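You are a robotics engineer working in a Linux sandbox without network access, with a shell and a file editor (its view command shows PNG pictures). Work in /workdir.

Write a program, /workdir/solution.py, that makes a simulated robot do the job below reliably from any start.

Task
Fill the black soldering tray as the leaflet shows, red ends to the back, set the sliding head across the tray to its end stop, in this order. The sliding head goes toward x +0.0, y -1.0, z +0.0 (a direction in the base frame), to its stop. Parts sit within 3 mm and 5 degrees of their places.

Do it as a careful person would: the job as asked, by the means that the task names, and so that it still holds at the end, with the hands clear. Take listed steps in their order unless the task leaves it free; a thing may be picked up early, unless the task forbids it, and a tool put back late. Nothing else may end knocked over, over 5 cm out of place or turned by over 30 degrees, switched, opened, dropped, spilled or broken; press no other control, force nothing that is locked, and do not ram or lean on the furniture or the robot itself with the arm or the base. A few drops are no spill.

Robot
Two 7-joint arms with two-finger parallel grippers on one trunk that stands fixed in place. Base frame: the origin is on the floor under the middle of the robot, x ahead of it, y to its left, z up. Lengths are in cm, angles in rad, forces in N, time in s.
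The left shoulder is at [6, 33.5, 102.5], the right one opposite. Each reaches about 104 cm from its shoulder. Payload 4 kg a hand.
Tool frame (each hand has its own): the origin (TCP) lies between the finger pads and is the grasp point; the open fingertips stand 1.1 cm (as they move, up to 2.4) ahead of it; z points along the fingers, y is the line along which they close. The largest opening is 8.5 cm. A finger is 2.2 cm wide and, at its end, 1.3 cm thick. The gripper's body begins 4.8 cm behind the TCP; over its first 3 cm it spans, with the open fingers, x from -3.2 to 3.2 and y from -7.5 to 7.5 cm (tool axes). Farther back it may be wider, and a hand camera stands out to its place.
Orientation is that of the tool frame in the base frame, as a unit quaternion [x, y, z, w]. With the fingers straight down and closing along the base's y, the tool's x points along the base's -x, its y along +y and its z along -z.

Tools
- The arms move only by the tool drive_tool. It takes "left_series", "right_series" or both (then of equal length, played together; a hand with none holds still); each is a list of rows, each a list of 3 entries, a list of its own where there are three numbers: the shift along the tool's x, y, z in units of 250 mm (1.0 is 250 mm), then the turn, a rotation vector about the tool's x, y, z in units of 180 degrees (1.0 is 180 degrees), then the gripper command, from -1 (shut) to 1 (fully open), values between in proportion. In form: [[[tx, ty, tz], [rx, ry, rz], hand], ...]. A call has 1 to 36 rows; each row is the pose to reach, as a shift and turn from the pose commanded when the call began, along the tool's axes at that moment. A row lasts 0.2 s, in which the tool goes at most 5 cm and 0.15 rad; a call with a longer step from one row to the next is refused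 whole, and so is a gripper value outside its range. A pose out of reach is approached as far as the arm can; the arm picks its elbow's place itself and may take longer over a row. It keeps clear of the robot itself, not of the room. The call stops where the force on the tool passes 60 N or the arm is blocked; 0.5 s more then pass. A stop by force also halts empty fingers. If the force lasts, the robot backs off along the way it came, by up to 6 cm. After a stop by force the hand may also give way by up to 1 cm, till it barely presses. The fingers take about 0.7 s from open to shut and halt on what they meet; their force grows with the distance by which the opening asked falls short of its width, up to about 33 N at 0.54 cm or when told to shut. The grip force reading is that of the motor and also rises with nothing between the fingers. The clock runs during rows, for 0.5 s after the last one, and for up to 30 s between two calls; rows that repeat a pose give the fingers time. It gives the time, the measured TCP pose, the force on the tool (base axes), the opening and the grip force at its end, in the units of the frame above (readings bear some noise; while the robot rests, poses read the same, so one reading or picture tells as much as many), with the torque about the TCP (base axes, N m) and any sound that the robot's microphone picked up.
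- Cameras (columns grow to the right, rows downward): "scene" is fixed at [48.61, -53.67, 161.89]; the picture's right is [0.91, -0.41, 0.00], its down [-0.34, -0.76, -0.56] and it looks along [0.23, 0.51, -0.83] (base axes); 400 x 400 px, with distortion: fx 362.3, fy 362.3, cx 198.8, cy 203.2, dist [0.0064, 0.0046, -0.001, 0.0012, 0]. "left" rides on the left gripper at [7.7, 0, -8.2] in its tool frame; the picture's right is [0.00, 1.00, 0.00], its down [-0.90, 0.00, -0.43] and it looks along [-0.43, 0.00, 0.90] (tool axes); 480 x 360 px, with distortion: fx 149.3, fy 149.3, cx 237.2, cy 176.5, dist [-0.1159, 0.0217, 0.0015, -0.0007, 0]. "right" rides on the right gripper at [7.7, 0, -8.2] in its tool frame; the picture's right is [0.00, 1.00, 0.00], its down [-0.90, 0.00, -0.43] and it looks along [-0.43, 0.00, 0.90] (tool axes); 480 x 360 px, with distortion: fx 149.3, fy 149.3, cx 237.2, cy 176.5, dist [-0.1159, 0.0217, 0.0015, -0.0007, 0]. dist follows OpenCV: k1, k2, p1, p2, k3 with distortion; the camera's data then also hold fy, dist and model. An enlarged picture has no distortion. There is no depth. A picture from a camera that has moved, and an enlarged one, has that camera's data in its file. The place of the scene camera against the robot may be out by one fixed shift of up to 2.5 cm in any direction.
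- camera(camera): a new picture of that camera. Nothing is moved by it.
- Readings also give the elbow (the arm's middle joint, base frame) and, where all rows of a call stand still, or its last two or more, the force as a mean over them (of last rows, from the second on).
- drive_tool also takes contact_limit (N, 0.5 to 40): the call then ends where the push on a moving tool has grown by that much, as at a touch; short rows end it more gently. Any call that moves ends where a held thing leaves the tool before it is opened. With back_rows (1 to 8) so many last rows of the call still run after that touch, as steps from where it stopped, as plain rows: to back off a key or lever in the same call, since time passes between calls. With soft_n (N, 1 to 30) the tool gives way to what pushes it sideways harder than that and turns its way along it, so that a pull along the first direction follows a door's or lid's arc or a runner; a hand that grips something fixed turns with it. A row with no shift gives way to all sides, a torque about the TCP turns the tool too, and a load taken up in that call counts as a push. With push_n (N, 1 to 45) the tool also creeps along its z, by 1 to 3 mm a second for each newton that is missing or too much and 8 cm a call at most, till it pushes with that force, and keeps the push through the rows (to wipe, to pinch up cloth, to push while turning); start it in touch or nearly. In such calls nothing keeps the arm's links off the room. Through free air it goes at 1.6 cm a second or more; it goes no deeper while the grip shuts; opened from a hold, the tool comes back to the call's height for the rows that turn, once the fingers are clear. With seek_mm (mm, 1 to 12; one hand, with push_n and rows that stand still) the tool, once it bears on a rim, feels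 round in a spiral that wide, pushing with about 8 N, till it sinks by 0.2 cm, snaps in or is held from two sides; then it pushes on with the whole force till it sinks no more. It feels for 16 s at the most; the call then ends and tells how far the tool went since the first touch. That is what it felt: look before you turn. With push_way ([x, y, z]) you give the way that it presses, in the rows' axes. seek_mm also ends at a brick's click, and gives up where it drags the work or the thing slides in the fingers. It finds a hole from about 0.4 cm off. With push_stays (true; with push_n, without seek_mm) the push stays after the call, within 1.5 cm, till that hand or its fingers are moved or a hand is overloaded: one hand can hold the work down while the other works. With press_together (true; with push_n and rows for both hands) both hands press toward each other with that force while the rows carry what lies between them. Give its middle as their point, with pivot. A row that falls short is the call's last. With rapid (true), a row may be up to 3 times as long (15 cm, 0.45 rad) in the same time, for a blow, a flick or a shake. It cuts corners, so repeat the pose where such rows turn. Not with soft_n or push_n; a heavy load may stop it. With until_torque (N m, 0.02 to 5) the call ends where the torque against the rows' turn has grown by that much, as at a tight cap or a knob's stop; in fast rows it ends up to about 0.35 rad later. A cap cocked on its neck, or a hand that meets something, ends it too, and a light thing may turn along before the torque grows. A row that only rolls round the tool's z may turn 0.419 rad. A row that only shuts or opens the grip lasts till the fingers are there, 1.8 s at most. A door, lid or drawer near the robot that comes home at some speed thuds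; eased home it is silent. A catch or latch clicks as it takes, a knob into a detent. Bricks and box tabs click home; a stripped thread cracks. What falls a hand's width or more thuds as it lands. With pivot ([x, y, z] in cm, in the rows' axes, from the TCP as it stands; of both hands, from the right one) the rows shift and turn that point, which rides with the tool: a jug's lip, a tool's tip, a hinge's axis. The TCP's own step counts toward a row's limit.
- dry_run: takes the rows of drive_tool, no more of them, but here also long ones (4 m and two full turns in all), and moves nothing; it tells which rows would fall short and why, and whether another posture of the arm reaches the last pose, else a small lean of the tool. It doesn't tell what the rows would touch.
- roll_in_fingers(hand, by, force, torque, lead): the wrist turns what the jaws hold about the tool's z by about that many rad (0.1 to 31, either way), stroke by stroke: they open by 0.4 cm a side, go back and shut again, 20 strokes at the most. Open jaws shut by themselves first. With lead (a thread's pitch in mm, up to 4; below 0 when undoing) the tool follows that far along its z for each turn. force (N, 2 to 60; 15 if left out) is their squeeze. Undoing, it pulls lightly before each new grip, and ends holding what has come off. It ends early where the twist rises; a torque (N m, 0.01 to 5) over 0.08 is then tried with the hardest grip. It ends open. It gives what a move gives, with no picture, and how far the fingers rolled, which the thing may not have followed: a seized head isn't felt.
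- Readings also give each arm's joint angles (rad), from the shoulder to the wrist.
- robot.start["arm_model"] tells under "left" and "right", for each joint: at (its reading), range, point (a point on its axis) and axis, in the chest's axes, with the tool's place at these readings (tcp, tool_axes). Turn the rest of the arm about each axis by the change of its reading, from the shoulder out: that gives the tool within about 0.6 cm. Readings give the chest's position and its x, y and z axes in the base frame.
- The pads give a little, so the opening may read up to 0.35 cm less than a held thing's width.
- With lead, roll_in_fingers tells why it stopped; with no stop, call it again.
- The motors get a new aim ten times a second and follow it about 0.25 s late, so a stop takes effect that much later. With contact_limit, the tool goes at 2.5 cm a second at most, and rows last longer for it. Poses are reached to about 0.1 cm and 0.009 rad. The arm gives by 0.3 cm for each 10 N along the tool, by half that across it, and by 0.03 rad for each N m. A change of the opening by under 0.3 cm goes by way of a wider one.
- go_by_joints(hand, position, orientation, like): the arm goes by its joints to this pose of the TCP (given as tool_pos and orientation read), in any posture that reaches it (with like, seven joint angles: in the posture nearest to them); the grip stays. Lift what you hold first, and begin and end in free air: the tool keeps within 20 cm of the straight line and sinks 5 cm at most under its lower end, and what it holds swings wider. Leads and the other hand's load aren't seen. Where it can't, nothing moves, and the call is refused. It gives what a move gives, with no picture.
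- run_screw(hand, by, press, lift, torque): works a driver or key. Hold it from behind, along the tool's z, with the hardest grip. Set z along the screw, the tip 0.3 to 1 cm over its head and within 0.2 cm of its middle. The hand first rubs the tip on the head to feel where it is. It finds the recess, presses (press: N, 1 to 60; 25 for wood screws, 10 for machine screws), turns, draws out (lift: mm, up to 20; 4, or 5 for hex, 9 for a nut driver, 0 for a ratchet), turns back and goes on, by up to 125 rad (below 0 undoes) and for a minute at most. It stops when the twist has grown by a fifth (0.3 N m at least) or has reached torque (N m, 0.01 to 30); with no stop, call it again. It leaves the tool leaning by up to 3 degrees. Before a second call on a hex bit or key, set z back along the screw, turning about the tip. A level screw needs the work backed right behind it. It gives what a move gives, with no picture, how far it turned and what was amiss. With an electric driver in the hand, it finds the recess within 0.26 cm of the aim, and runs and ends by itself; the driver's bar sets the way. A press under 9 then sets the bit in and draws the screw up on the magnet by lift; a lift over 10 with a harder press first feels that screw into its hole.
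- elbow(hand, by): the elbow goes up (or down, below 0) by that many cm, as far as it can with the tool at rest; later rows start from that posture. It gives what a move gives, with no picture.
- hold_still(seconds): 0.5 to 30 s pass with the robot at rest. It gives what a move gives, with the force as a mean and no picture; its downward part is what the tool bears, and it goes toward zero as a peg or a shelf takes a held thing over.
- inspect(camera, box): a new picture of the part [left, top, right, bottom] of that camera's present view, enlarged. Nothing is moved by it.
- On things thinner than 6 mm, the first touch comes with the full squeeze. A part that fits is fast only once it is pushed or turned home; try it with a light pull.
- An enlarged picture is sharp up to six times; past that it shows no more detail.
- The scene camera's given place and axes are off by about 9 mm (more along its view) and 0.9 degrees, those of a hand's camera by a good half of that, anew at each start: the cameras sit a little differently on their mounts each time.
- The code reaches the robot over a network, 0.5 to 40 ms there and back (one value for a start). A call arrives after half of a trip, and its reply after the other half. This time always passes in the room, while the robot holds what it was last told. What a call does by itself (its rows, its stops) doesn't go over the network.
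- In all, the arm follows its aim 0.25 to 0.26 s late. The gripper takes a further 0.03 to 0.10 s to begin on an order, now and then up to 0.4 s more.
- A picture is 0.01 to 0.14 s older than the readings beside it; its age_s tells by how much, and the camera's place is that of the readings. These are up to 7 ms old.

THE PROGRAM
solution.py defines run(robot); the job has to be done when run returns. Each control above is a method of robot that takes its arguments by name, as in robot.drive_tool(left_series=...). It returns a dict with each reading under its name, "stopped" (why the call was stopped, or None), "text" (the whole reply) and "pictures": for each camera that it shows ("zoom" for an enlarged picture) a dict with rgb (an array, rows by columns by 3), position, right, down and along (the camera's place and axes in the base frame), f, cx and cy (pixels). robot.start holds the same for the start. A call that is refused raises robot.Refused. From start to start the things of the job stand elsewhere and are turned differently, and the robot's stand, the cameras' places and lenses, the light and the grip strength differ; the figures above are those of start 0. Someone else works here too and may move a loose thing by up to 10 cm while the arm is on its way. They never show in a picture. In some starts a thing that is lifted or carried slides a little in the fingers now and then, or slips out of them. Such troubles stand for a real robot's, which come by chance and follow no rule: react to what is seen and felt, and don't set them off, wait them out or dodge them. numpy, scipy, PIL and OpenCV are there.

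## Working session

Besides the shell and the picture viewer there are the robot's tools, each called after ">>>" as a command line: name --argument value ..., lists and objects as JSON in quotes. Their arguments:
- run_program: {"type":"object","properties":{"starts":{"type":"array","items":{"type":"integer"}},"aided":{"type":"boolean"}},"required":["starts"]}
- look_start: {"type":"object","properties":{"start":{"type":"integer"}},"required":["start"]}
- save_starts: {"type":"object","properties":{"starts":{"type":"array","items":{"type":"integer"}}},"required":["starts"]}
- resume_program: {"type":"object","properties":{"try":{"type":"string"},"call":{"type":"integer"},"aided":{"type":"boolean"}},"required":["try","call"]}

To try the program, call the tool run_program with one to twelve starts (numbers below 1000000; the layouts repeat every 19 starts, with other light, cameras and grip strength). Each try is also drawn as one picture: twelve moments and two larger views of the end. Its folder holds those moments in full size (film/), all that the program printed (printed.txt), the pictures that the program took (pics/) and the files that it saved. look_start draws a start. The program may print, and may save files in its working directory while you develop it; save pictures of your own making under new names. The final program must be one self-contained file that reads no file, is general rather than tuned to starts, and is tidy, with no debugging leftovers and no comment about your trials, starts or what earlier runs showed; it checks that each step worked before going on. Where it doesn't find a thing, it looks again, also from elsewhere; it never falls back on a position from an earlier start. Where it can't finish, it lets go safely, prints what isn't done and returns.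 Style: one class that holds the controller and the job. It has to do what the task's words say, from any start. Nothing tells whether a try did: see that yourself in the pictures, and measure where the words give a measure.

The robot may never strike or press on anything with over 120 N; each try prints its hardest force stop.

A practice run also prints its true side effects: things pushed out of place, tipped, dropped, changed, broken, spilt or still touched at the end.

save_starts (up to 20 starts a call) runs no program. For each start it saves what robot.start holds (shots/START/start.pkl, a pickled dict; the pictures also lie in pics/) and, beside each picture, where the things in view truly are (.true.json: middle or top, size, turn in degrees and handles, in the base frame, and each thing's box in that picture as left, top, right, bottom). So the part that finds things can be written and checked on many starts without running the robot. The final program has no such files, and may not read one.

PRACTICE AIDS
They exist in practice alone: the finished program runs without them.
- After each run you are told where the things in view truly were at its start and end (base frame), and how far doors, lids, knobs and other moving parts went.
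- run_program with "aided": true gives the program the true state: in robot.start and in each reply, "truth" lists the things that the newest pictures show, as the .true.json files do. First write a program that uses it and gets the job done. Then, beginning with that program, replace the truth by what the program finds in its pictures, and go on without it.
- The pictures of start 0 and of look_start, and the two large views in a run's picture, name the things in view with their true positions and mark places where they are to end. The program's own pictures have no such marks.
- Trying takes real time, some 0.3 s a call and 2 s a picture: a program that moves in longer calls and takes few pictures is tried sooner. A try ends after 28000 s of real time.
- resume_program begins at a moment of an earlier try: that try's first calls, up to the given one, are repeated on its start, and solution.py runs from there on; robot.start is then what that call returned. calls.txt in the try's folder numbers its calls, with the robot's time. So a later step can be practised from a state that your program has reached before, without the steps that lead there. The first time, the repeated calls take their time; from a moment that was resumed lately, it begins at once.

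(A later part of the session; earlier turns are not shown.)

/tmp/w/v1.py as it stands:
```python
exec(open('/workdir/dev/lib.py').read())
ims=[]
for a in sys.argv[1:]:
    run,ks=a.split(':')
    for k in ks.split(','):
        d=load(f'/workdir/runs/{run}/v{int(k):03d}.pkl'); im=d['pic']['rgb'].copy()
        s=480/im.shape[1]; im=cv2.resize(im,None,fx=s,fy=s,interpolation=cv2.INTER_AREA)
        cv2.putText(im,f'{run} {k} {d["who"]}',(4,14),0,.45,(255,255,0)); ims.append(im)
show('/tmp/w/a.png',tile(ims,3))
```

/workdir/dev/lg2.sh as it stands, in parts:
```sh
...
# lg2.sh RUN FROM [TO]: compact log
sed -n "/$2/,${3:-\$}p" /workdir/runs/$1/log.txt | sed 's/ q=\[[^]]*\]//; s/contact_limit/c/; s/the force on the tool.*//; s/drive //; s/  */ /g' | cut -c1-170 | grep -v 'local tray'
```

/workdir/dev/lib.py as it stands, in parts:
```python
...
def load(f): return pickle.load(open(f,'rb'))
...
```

```bash
cd /workdir; for s in 0 1 3 6; do echo == $s; grep -E '^# (FILL|PLAN|CHAOS|MISHAP|INSERT|ASIDE|TRUTH|identify|SEATED)' runs/034_start$s/log.txt | sed -E 's/([0-9]\.[0-9]{2})[0-9]+/\1/g; s/  */ /g; s/ room.*//' | uniq | cut -c3-125 | grep -v 'MISHAP a part slipped' | head -75; done > /tmp/w/o.txt; sed -n '/== 0/,/== 3/p' /tmp/w/o.txt
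```

```text
== 0
FILL 12 bar call 25 t 74.0
identify bar 0.96 [ 70.03 -30.79 74.45 -0.04 0.06 3.08 ]
identify bar 0.96 [ 68.29 -36.84 74.50 0.06 0.00 0.12]
TRUTH [([70.2, -30.8, 74.6], -3.0, 0), ([68.3, -36.9, 74.6], 7.0, 0)]
PLAN right bar [ 70.03 -30.8 74.50] cost 3.75
MISHAP a bar is not where it was
identify bar 0.94 [ 76.36 -29.92 74.08 -0.14 -0.11 3.07]
TRUTH [([76.4, -30.2, 74.6], -3.0, 0), ([68.3, -36.9, 74.6], 7.0, 0)]
PLAN right bar [ 76.30 -29.96 74.41] cost 3.71
CHAOS drop bar 13 29
identify bar 0.95 [ 72.77 -19.39 77.84 -0.03 -0.27 0.65]
TRUTH [([72.8, -19.3, 78.1], 39.0, 18), ([68.3, -36.9, 74.6], 7.0, 0)]
PLAN right bar [ 72.77 -19.39 77.84] cost 3.00
CHAOS drop bar 6 21
identify bar 0.95 [ 70.34 -16.32 76.63 -0.04 -0.15 0.97]
TRUTH [([70.3, -16.2, 76.8], 56.0, 172), ([68.3, -36.9, 74.6], 7.0, 0)]
PLAN right bar [ 70.34 -16.32 76.63] cost 12.15
CHAOS drop bar 10 14
identify bar 0.89 [73.44 -4.26 76.55 -0.03 -0.01 1.48]
TRUTH [([73.3, -4.5, 76.7], 85.0, 180), ([68.3, -36.9, 74.6], 7.0, 0)]
PLAN right bar [73.44 -4.26 76.55] cost 13.03
identify bar 0.23 [73.47 -4.97 76.53 -0.03 -0.04 1.42]
identify bar 0.36 [73.40 -5.65 76.97 0.28 0.20 1.43]
identify bar 0.39 [73.57 -4.74 76.56 0.04 0.02 1.43]
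identify bar 0.28 [ 66.51 -37.63 73.48 -0.02 0.00 0.11]
identify bar 0.37 [74.15 -4.64 76.17 -0.07 -0.04 1.42]
identify bar 0.31 [ 66.23 -37.41 73.51 -0.15 -0.03 0.12]
TRUTH [([73.4, -4.8, 77.0], 82.0, 124), ([68.3, -36.9, 74.6], 7.0, 0)]
PLAN right bar [ 68.29 -36.84 74.52] cost 4.42
CHAOS drop bar 9 25
identify bar 0.95 [ 61.00 -30.93 74.52 0.05 -0.00 0.37]
identify bar 0.90 [ 61.04 -31.07 74.63 -0.11 -0.02 0.37]
identify bar 0.37 [73.96 -5.21 76.04 0.11 0.11 1.42 ]
identify bar 0.28 [ 64.16 -30.25 73.91 0.00 0.00 0.37]
identify bar 0.24 [73.27 -5.01 76.65 -0.05 -0.06 1.43]
identify bar 0.35 [74.91 -4.77 75.11 0.07 0.06 1.43]
identify bar 0.26 [73.53 -4.7 77.10 0.18 0.08 1.44]
TRUTH [([73.4, -4.8, 77.0], 82.0, 124), ([61.0, -30.9, 74.6], 21.0, 0)]
PLAN right bar [ 61.00 -30.93 74.52] cost 4.18
INSERT bar wobble 0.1 left 1.70
INSERT bar wobble 0.1 left 1.97
INSERT bar wobble 0.15 left 1.67
INSERT bar wobble 0.1 left 1.52
ASIDE [ 64.51 -35.95 74.53] tilt 0.0 att [ 17. 10. 120.]
identify bar 0.68 [ 64.47 -35.68 75.33 -0.03 -0.06 2.10]
identify bar 0.33 [ 65.35 -36.68 74.50 0.00 -0.07 2.09]
identify bar 0.39 [73.53 -4.81 76.74 0.08 0.08 1.43]
identify bar 0.18 [74.03 -6.53 73.74 0.01 0.01 1.43]
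identify bar 0.16 [74.31 -2.89 73.45 0.01 -0.06 1.44 ]
identify bar 0.39 [73.50 -4.63 76.48 -0.05 -0.01 1.43]
TRUTH [([73.5, -4.8, 76.9], 82.0, 117), ([64.7, -36.0, 75.5], 120.0, 4)]
PLAN right bar [ 64.37 -35.73 74.73 ] cost 4.07
ASIDE [ 64.59 -35.95 75.38] tilt 0.0 att [ 11. 7. 120.]
identify bar 0.67 [ 64.63 -35.98 75.33 0.01 -0.06 2.1 ]
identify bar 0.39 [73.58 -4.73 76.75 0.06 0.05 1.44]
identify bar 0.39 [73.63 -4.87 76.81 0.23 0.21 1.42]
identify bar 0.40 [73.27 -4.99 76.89 0.20 0.16 1.43 ]
identify bar 0.39 [73.54 -5.00 76.66 -0.06 -0.04 1.42]
TRUTH [([73.5, -4.8, 76.9], 82.0, 117), ([64.5, -36.1, 75.5], 120.0, 4)]
PLAN right bar [ 64.54 -36.02 74.73 ] cost 4.85
INSERT bar wobble 0.1 left 1.57
INSERT bar wobble 0.1 left 1.91
INSERT bar wobble 0.15 left 1.90
INSERT bar wobble 0.1 left 1.74
ASIDE [ 64.26 -35.59 75.47] tilt 0.0 att [ 26. 16. 121.]
identify bar 0.90 [ 64.65 -35.70 75.39 0.05 -0.05 2.1 ]
identify bar 0.32 [ 66.13 -37.95 73.59 -0.02 -0.06 2.09]
identify bar 0.79 [73.29 -4.82 76.33 -0.05 -0.09 1.49]
TRUTH [([73.3, -4.8, 76.7], 85.0, 173), ([64.5, -35.8, 75.5], 121.0, 4)]
PLAN right bar [73.29 -4.82 76.33] cost 18.44
MISHAP a bar is not where it was
PLAN right bar [ 64.54 -35.74 74.74] cost 4.36
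ASIDE [ 64.26 -35.59 75.07] tilt 0.0 att [ 15. 9. 120.]
identify bar 0.73 [ 64.28 -35.41 75.46 0.00 -0.07 2.09]
identify bar 0.31 [ 65.97 -38.04 74.73 -0.02 -0.1 2.08]
== 1
FILL 12 bar call 25 t 72.6
identify bar 0.93 [ 72.27 -31.00 74.47 -0.02 -0.17 3.10]
identify bar 0.89 [ 70.77 -37.49 74.46 -0.02 -0.02 2.94]
TRUTH [([72.2, -31.2, 74.6], -2.0, 0), ([70.7, -37.6, 74.6], -11.0, 0)]
PLAN right bar [ 72.27 -31.01 74.52] cost 3.73
MISHAP a bar is not where it was
identify bar 0.76 [ 63.32 -32.23 76.18 -0.01 0.01 3.11]
TRUTH [([62.2, -32.0, 74.6], -1.0, 0), ([70.7, -37.6, 74.6], -11.0, 0)]
PLAN right bar [ 63.32 -32.23 76.18 ] cost 3.82
PLAN right bar [ 70.77 -37.48 74.52] cost 4.06
CHAOS drop bar 27 34
identify bar 0.36 [ 62.94 -32.50 73.77 -0.04 -0.03 3.13]
identify bar 0.99 [ 72.80 -11.84 76.60 -0.02 -0.01 1.43]
TRUTH [([62.2, -32.0, 74.6], -1.0, 0), ([72.9, -11.9, 76.8], 83.0, 173)]
PLAN right bar [ 72.80 -11.84 76.60] cost 14.46
INSERT bar wobble 0.1 left -0.01
SEATED bar 0.96 0.09 [-0.06 0.01 -0.02 -0.00 0.00 0.00]
FILL 13 bar call 68 t 166.7
PLAN right bar [ 62.44 -32.06 74.68] cost 3.43
CHAOS drop bar 18 23
identify bar 0.32 [68.10 -6.06 75.58 -0.07 -0.02 1.63]
identify bar 0.39 [68.31 -7.08 76.65 -0.13 -0.14 1.63]
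identify bar 0.28 [67.9 -6.73 75.27 -0.00 -0.01 1.63]
identify bar 0.36 [68.54 -6.84 75.29 -0.09 -0.07 1.63 ]
TRUTH [([68.1, -7.0, 76.8], -86.0, 90), ([73.6, -2.1, 76.8], 90.0, 180)]
identify bar 0.35 [68.12 -6.92 76.86 -0.08 -0.05 1.63]
identify bar 0.39 [68.20 -7.17 76.51 -0.12 -0.14 1.63]
identify bar 0.35 [73.68 -0.55 76.97 -0.06 -0.01 1.56]
identify bar 0.20 [67.68 -2.68 75.41 0.09 -0.03 1.62]
identify bar 0.44 [68.64 -6.81 75.57 -0.09 -0.07 1.63]
TRUTH [([68.1, -7.0, 76.8], -86.0, 90), ([73.6, -2.1, 76.8], 90.0, 180)]
identify bar 0.35 [68.05 -7.02 75.91 -0.07 -0.03 1.63]
identify bar 0.32 [74.14 -3.57 76.15 0.00 -0.00 1.57]
identify bar 0.39 [68.24 -7.08 76.68 -0.13 -0.15 1.63]
identify bar 0.38 [74.18 -1.57 75.88 0.03 0.03 1.57]
identify bar 0.37 [69.29 -6.74 73.85 0.00 0.01 1.64 ]
identify bar 0.25 [68.27 -8.16 73.26 -0.03 -0.03 1.63]
TRUTH [([68.1, -7.0, 76.8], -86.0, 90), ([73.6, -2.1, 76.8], 90.0, 180)]
identify bar 0.31 [68.02 -6.12 75.60 -0.06 -0.02 1.63]
identify bar 0.39 [68.18 -6.88 76.50 -0.12 -0.14 1.63]
identify bar 0.30 [67.91 -6.73 75.21 0.00 -0.02 1.63]
identify bar 0.37 [68.78 -7.14 74.39 -0.05 -0.01 1.62]
TRUTH [([68.1, -7.0, 76.8], -86.0, 90), ([73.6, -2.1, 76.8], 90.0, 180)]
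identify bar 0.35 [68.15 -7.53 74.87 -0.05 -0.01 1.63]
identify bar 0.39 [68.45 -7.27 76.58 -0.09 -0.14 1.64 ]
identify bar 0.33 [73.57 -0.65 76.53 -0.03 -0.01 1.56]
identify bar 0.20 [67.54 -2.80 75.43 0.10 -0.03 1.62 ]
identify bar 0.44 [68.54 -7.04 75.56 -0.08 -0.07 1.62]
identify bar 0.25 [ 69.19 -10.99 74.71 -0.02 -0.04 1.63]
TRUTH [([68.1, -7.0, 76.8], -86.0, 90), ([73.6, -2.1, 76.8], 90.0, 180)]
identify bar 0.34 [68.08 -7.2 76.06 -0.07 -0.05 1.63]
identify bar 0.32 [73.96 -3.43 76.18 0.00 -0.01 1.57]
identify bar 0.39 [68.07 -6.93 76.69 -0.12 -0.15 1.62]
identify bar 0.39 [73.79 -1.61 75.97 0.04 0.04 1.57 ]
identify bar 0.37 [68.77 -6.75 74.14 -0.00 -0.00 1.63]
TRUTH [([68.1, -7.0, 76.8], -86.0, 90), ([73.6, -2.1, 76.8], 90.0, 180)]
identify bar 0.32 [67.87 -6.19 75.60 -0.06 -0.02 1.63]
identify bar 0.39 [68.23 -6.81 76.73 -0.12 -0.14 1.63]
identify bar 0.30 [68.18 -6.63 75.19 0.00 -0.02 1.63]
identify bar 0.38 [68.62 -6.77 75.36 -0.08 -0.05 1.62]
TRUTH [([68.1, -7.0, 76.8], -86.0, 90), ([73.6, -2.1, 76.8], 90.0, 180)]
identify bar 0.34 [67.97 -7.59 74.97 -0.05 0.00 1.63]
identify bar 0.38 [68.27 -7.2 76.55 -0.10 -0.14 1.63]
identify bar 0.33 [73.72 -0.81 76.98 -0.06 -0.02 1.56]
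identify bar 0.19 [67.79 -2.95 75.50 0.22 -0.00 1.61]
identify bar 0.44 [68.53 -6.76 75.58 -0.09 -0.08 1.63]
TRUTH [([68.1, -7.0, 76.8], -86.0, 90), ([73.6, -2.1, 76.8], 90.0, 180)]
identify bar 0.33 [68.17 -7.13 75.86 -0.07 -0.05 1.63]
identify bar 0.31 [73.89 -3.30 76.34 -0.02 -0.05 1.58 ]
identify bar 0.38 [68.22 -6.86 76.53 -0.12 -0.15 1.63]
identify bar 0.38 [74.22 -1.53 76.05 0.03 0.02 1.57]
identify bar 0.37 [69.22 -6.65 74.25 -0.01 0.01 1.63]
identify bar 0.27 [68.33 -8.02 73.32 -0.06 -0.01 1.63]
TRUTH [([68.1, -7.0, 76.8], -86.0, 90), ([73.6, -2.1, 76.8], 90.0, 180)]
identify bar 0.34 [68.15 -5.96 75.55 -0.06 -0.02 1.63]
== 3
```

```bash
cd /workdir; for s in 0 1 3 6; do echo == $s; awk '/CHAOS/{c=$0; f=1} /TRUTH/&&f{print c, $0; f=0} /MISHAP/&&!/slipped/{print}' runs/034_start$s/log.txt | sed 's/# //g' | cut -c1-140 | head -20; done
```

```text
== 0
MISHAP a bar is not where it was
CHAOS drop bar 13 29 TRUTH [([72.8, -19.3, 78.1], 39.0, 18), ([68.3, -36.9, 74.6], 7.0, 0)]
CHAOS drop bar 6 21 TRUTH [([70.3, -16.2, 76.8], 56.0, 172), ([68.3, -36.9, 74.6], 7.0, 0)]
CHAOS drop bar 10 14 TRUTH [([73.3, -4.5, 76.7], 85.0, 180), ([68.3, -36.9, 74.6], 7.0, 0)]
CHAOS drop bar 9 25 TRUTH [([73.4, -4.8, 77.0], 82.0, 124), ([61.0, -30.9, 74.6], 21.0, 0)]
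MISHAP a bar is not where it was
CHAOS drop bar 11 13 TRUTH [([73.7, -2.0, 76.8], 90.0, 180), ([67.3, -2.6, 78.7], -90.0, 0)]
MISHAP a bar is not where it was
== 1
MISHAP a bar is not where it was
CHAOS drop bar 27 34 TRUTH [([62.2, -32.0, 74.6], -1.0, 0), ([72.9, -11.9, 76.8], 83.0, 173)]
CHAOS drop bar 18 23 TRUTH [([68.1, -7.0, 76.8], -86.0, 90), ([73.6, -2.1, 76.8], 90.0, 180)]
== 3
CHAOS drop bar 17 32 TRUTH [([60.2, -13.1, 75.1], 83.0, 0), ([70.3, -38.1, 74.6], -13.0, 0)]
CHAOS drop bar 6 11 TRUTH [([66.4, -9.0, 76.8], 87.0, 90), ([70.3, -38.1, 74.6], -13.0, 0)]
CHAOS drop bar 5 34 TRUTH [([66.4, -9.0, 76.8], 87.0, 90), ([60.4, -37.8, 74.6], -13.0, 0)]
CHAOS drop bar 6 24 TRUTH [([66.4, -9.0, 76.8], 87.0, 90), ([63.6, -31.5, 74.6], -32.0, 0)]
== 6
CHAOS drop bar 14 32 TRUTH [([63.0, -18.9, 76.5], 57.0, 85), ([67.7, -39.2, 74.6], -3.0, 0)]
CHAOS drop bar 23 24 TRUTH [([63.0, -18.9, 76.5], 57.0, 85), ([72.4, -2.0, 76.8], -90.0, 103)]
```

View /workdir/runs/034_start1/film.png

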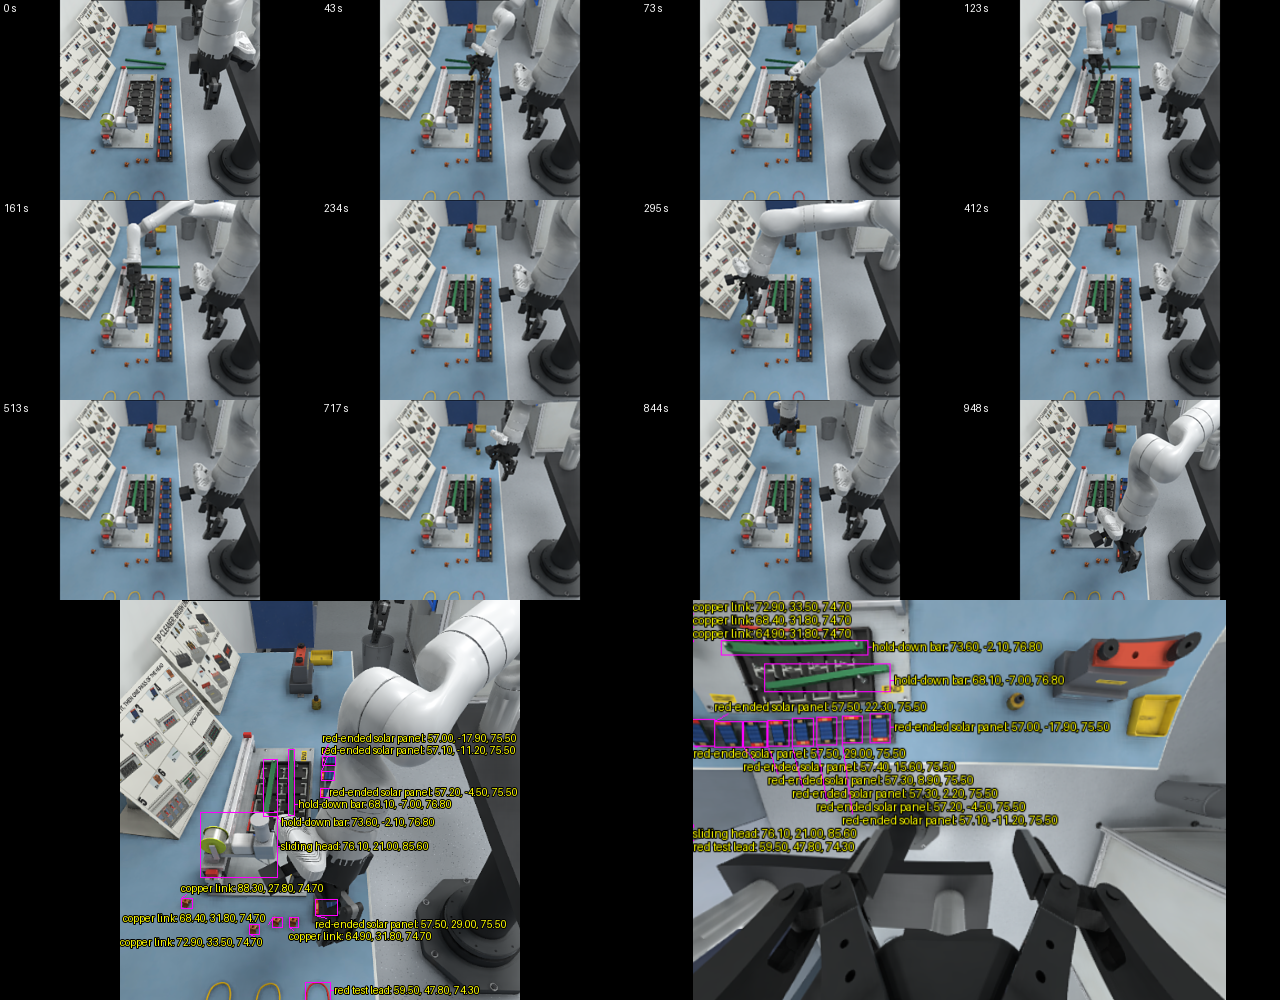

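```bash
cd /workdir; grep -E 'look|identify|CHAOS' runs/034_start1/log.txt | sed -n 18,48p | cut -c1-110; grep -E 'look|identify|CHAOS' runs/034_start6/log.txt | sed -n 14,30p | cut -c1-110
```

```text
  [35] look 16 survey right [ 70.5 -34.1  73.9] r=21.4
  [36] look 17 notice right [ 63.1 -32.2  75.2] r=17.1
# identify bar 0.764 [ 63.325 -32.234  76.18   -0.015   0.014   3.115]
  [40] look 18 sight right [ 57.5 -32.1  76.1] r=14.8
  [43] look 19 sight right [ 76.5 -38.6  74.5] r=14.8
# CHAOS drop bar 27 34
  [51] look 20 survey right [ 70.5 -10.1  73.9] r=21.4
  [52] look 21 notice right [ 63.8 -31.7  75.2] r=17.1
# identify bar 0.362 [ 62.942 -32.506  73.778  -0.047  -0.03    3.133]
  [53] look 22 notice right [ 73.  -11.9  75.2] r=17.1
# identify bar 0.991 [ 72.808 -11.848  76.601  -0.028  -0.014   1.439]
  [56] look 23 sight right [73.4 -7.6 76.6] r=14.8
  [63] look 24 look_at_slot right [73.7  2.2 79.2] r=13.9
  [68] look 25 look_at_slot right [73.7  2.1 75.8] r=13.9
  [71] look 26 sight right [ 56.5 -31.9  74.7] r=14.8
# CHAOS drop bar 18 23
  [79] look 27 survey right [ 70.5 -10.1  73.9] r=21.4
  [80] look 28 notice right [68.1 -6.6 75.2] r=17.1
# identify bar 0.328 [68.101 -6.063 75.58  -0.073 -0.026  1.635]
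  [82] look 29 survey right [ 56.5 -12.1  73.9] r=21.4
  [83] look 30 notice right [68.9 -6.6 75.2] r=17.1
# identify bar 0.396 [68.315 -7.082 76.653 -0.133 -0.145  1.631]
  [86] look 31 survey left [70.5  5.9 73.9] r=21.4
  [87] look 32 notice left [67.9 -7.2 75.2] r=17.1
# identify bar 0.284 [67.9   -6.73  75.276 -0.006 -0.018  1.636]
  [89] look 33 survey left [56.5  5.9 73.9] r=21.4
  [90] look 34 notice left [68.6 -6.6 75.2] r=17.1
# identify bar 0.369 [68.549 -6.849 75.295 -0.091 -0.071  1.63 ]
  [93] look 35 survey right [ 70.5 -34.1  73.9] r=21.4
  [95] look 36 survey right [ 56.5 -32.1  73.9] r=21.4
  [98] look 37 survey left [56.5 25.9 73.9] r=21.4
# identify bar 0.803 [ 73.716 -29.671  74.341  -0.006  -0.031   0.015]
  [30] look 14 notice right [ 67.8 -39.1  75.2] r=17.1
# identify bar 0.936 [ 67.737 -39.117  74.489  -0.006  -0.005   3.089]
  [33] look 15 sight right [ 79.5 -29.6  74.5] r=14.8
# CHAOS drop bar 14 32
  [41] look 16 survey right [ 56.5 -12.   73.9] r=21.4
  [42] look 17 notice right [ 63.8 -18.4  75.2] r=17.1
# identify bar 0.389 [ 63.096 -18.702  76.475  -0.031  -0.137   0.983]
  [44] look 18 survey right [ 70.5 -10.   73.9] r=21.4
  [45] look 19 notice right [ 65.4 -15.1  75.2] r=17.1
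# identify bar 0.284 [ 65.64  -14.784  75.964  -0.018  -0.12    0.991]
  [47] look 20 survey right [ 56.5 -32.   73.9] r=21.4
  [48] look 21 notice right [ 65.1 -38.9  75.2] r=17.1
# identify bar 0.31 [ 65.688 -39.062  74.06   -0.023  -0.076   3.091]
  [49] look 22 notice right [ 63.3 -17.7  75.2] r=17.1
# identify bar 0.375 [ 62.762 -18.657  75.523  -0.013  -0.107   0.993]
  [52] look 23 survey left [56.5  6.  73.9] r=21.4
```

```bash
cd /workdir; python3 /tmp/w/v1.py 034_start1:17,19,22,23,24,25,28,30,32 034_start6:17,19,22; python3 -c "
import pickle;d=pickle.load(open('/workdir/runs/034_start1/v022.pkl','rb'));print(d['pic']['rgb'].shape,[t for t in d['truth'] if 'bar' in t['name']])"
```

```text
(358, 480, 3) [{'name': 'hold-down bar', 'centre': [62.2, -32.0, 74.6], 'size': [28.2, 1.4, 1.2], 'yaw': -1.0, 'tilt': 0, 'foot_top_z': [74.0, 75.2]}, {'name': 'hold-down bar', 'centre': [72.9, -11.9, 76.8], 'size': [28.2, 1.4, 1.2], 'yaw': 83.0, 'tilt': 173, 'foot_top_z': [76.0, 77.5]}]
```

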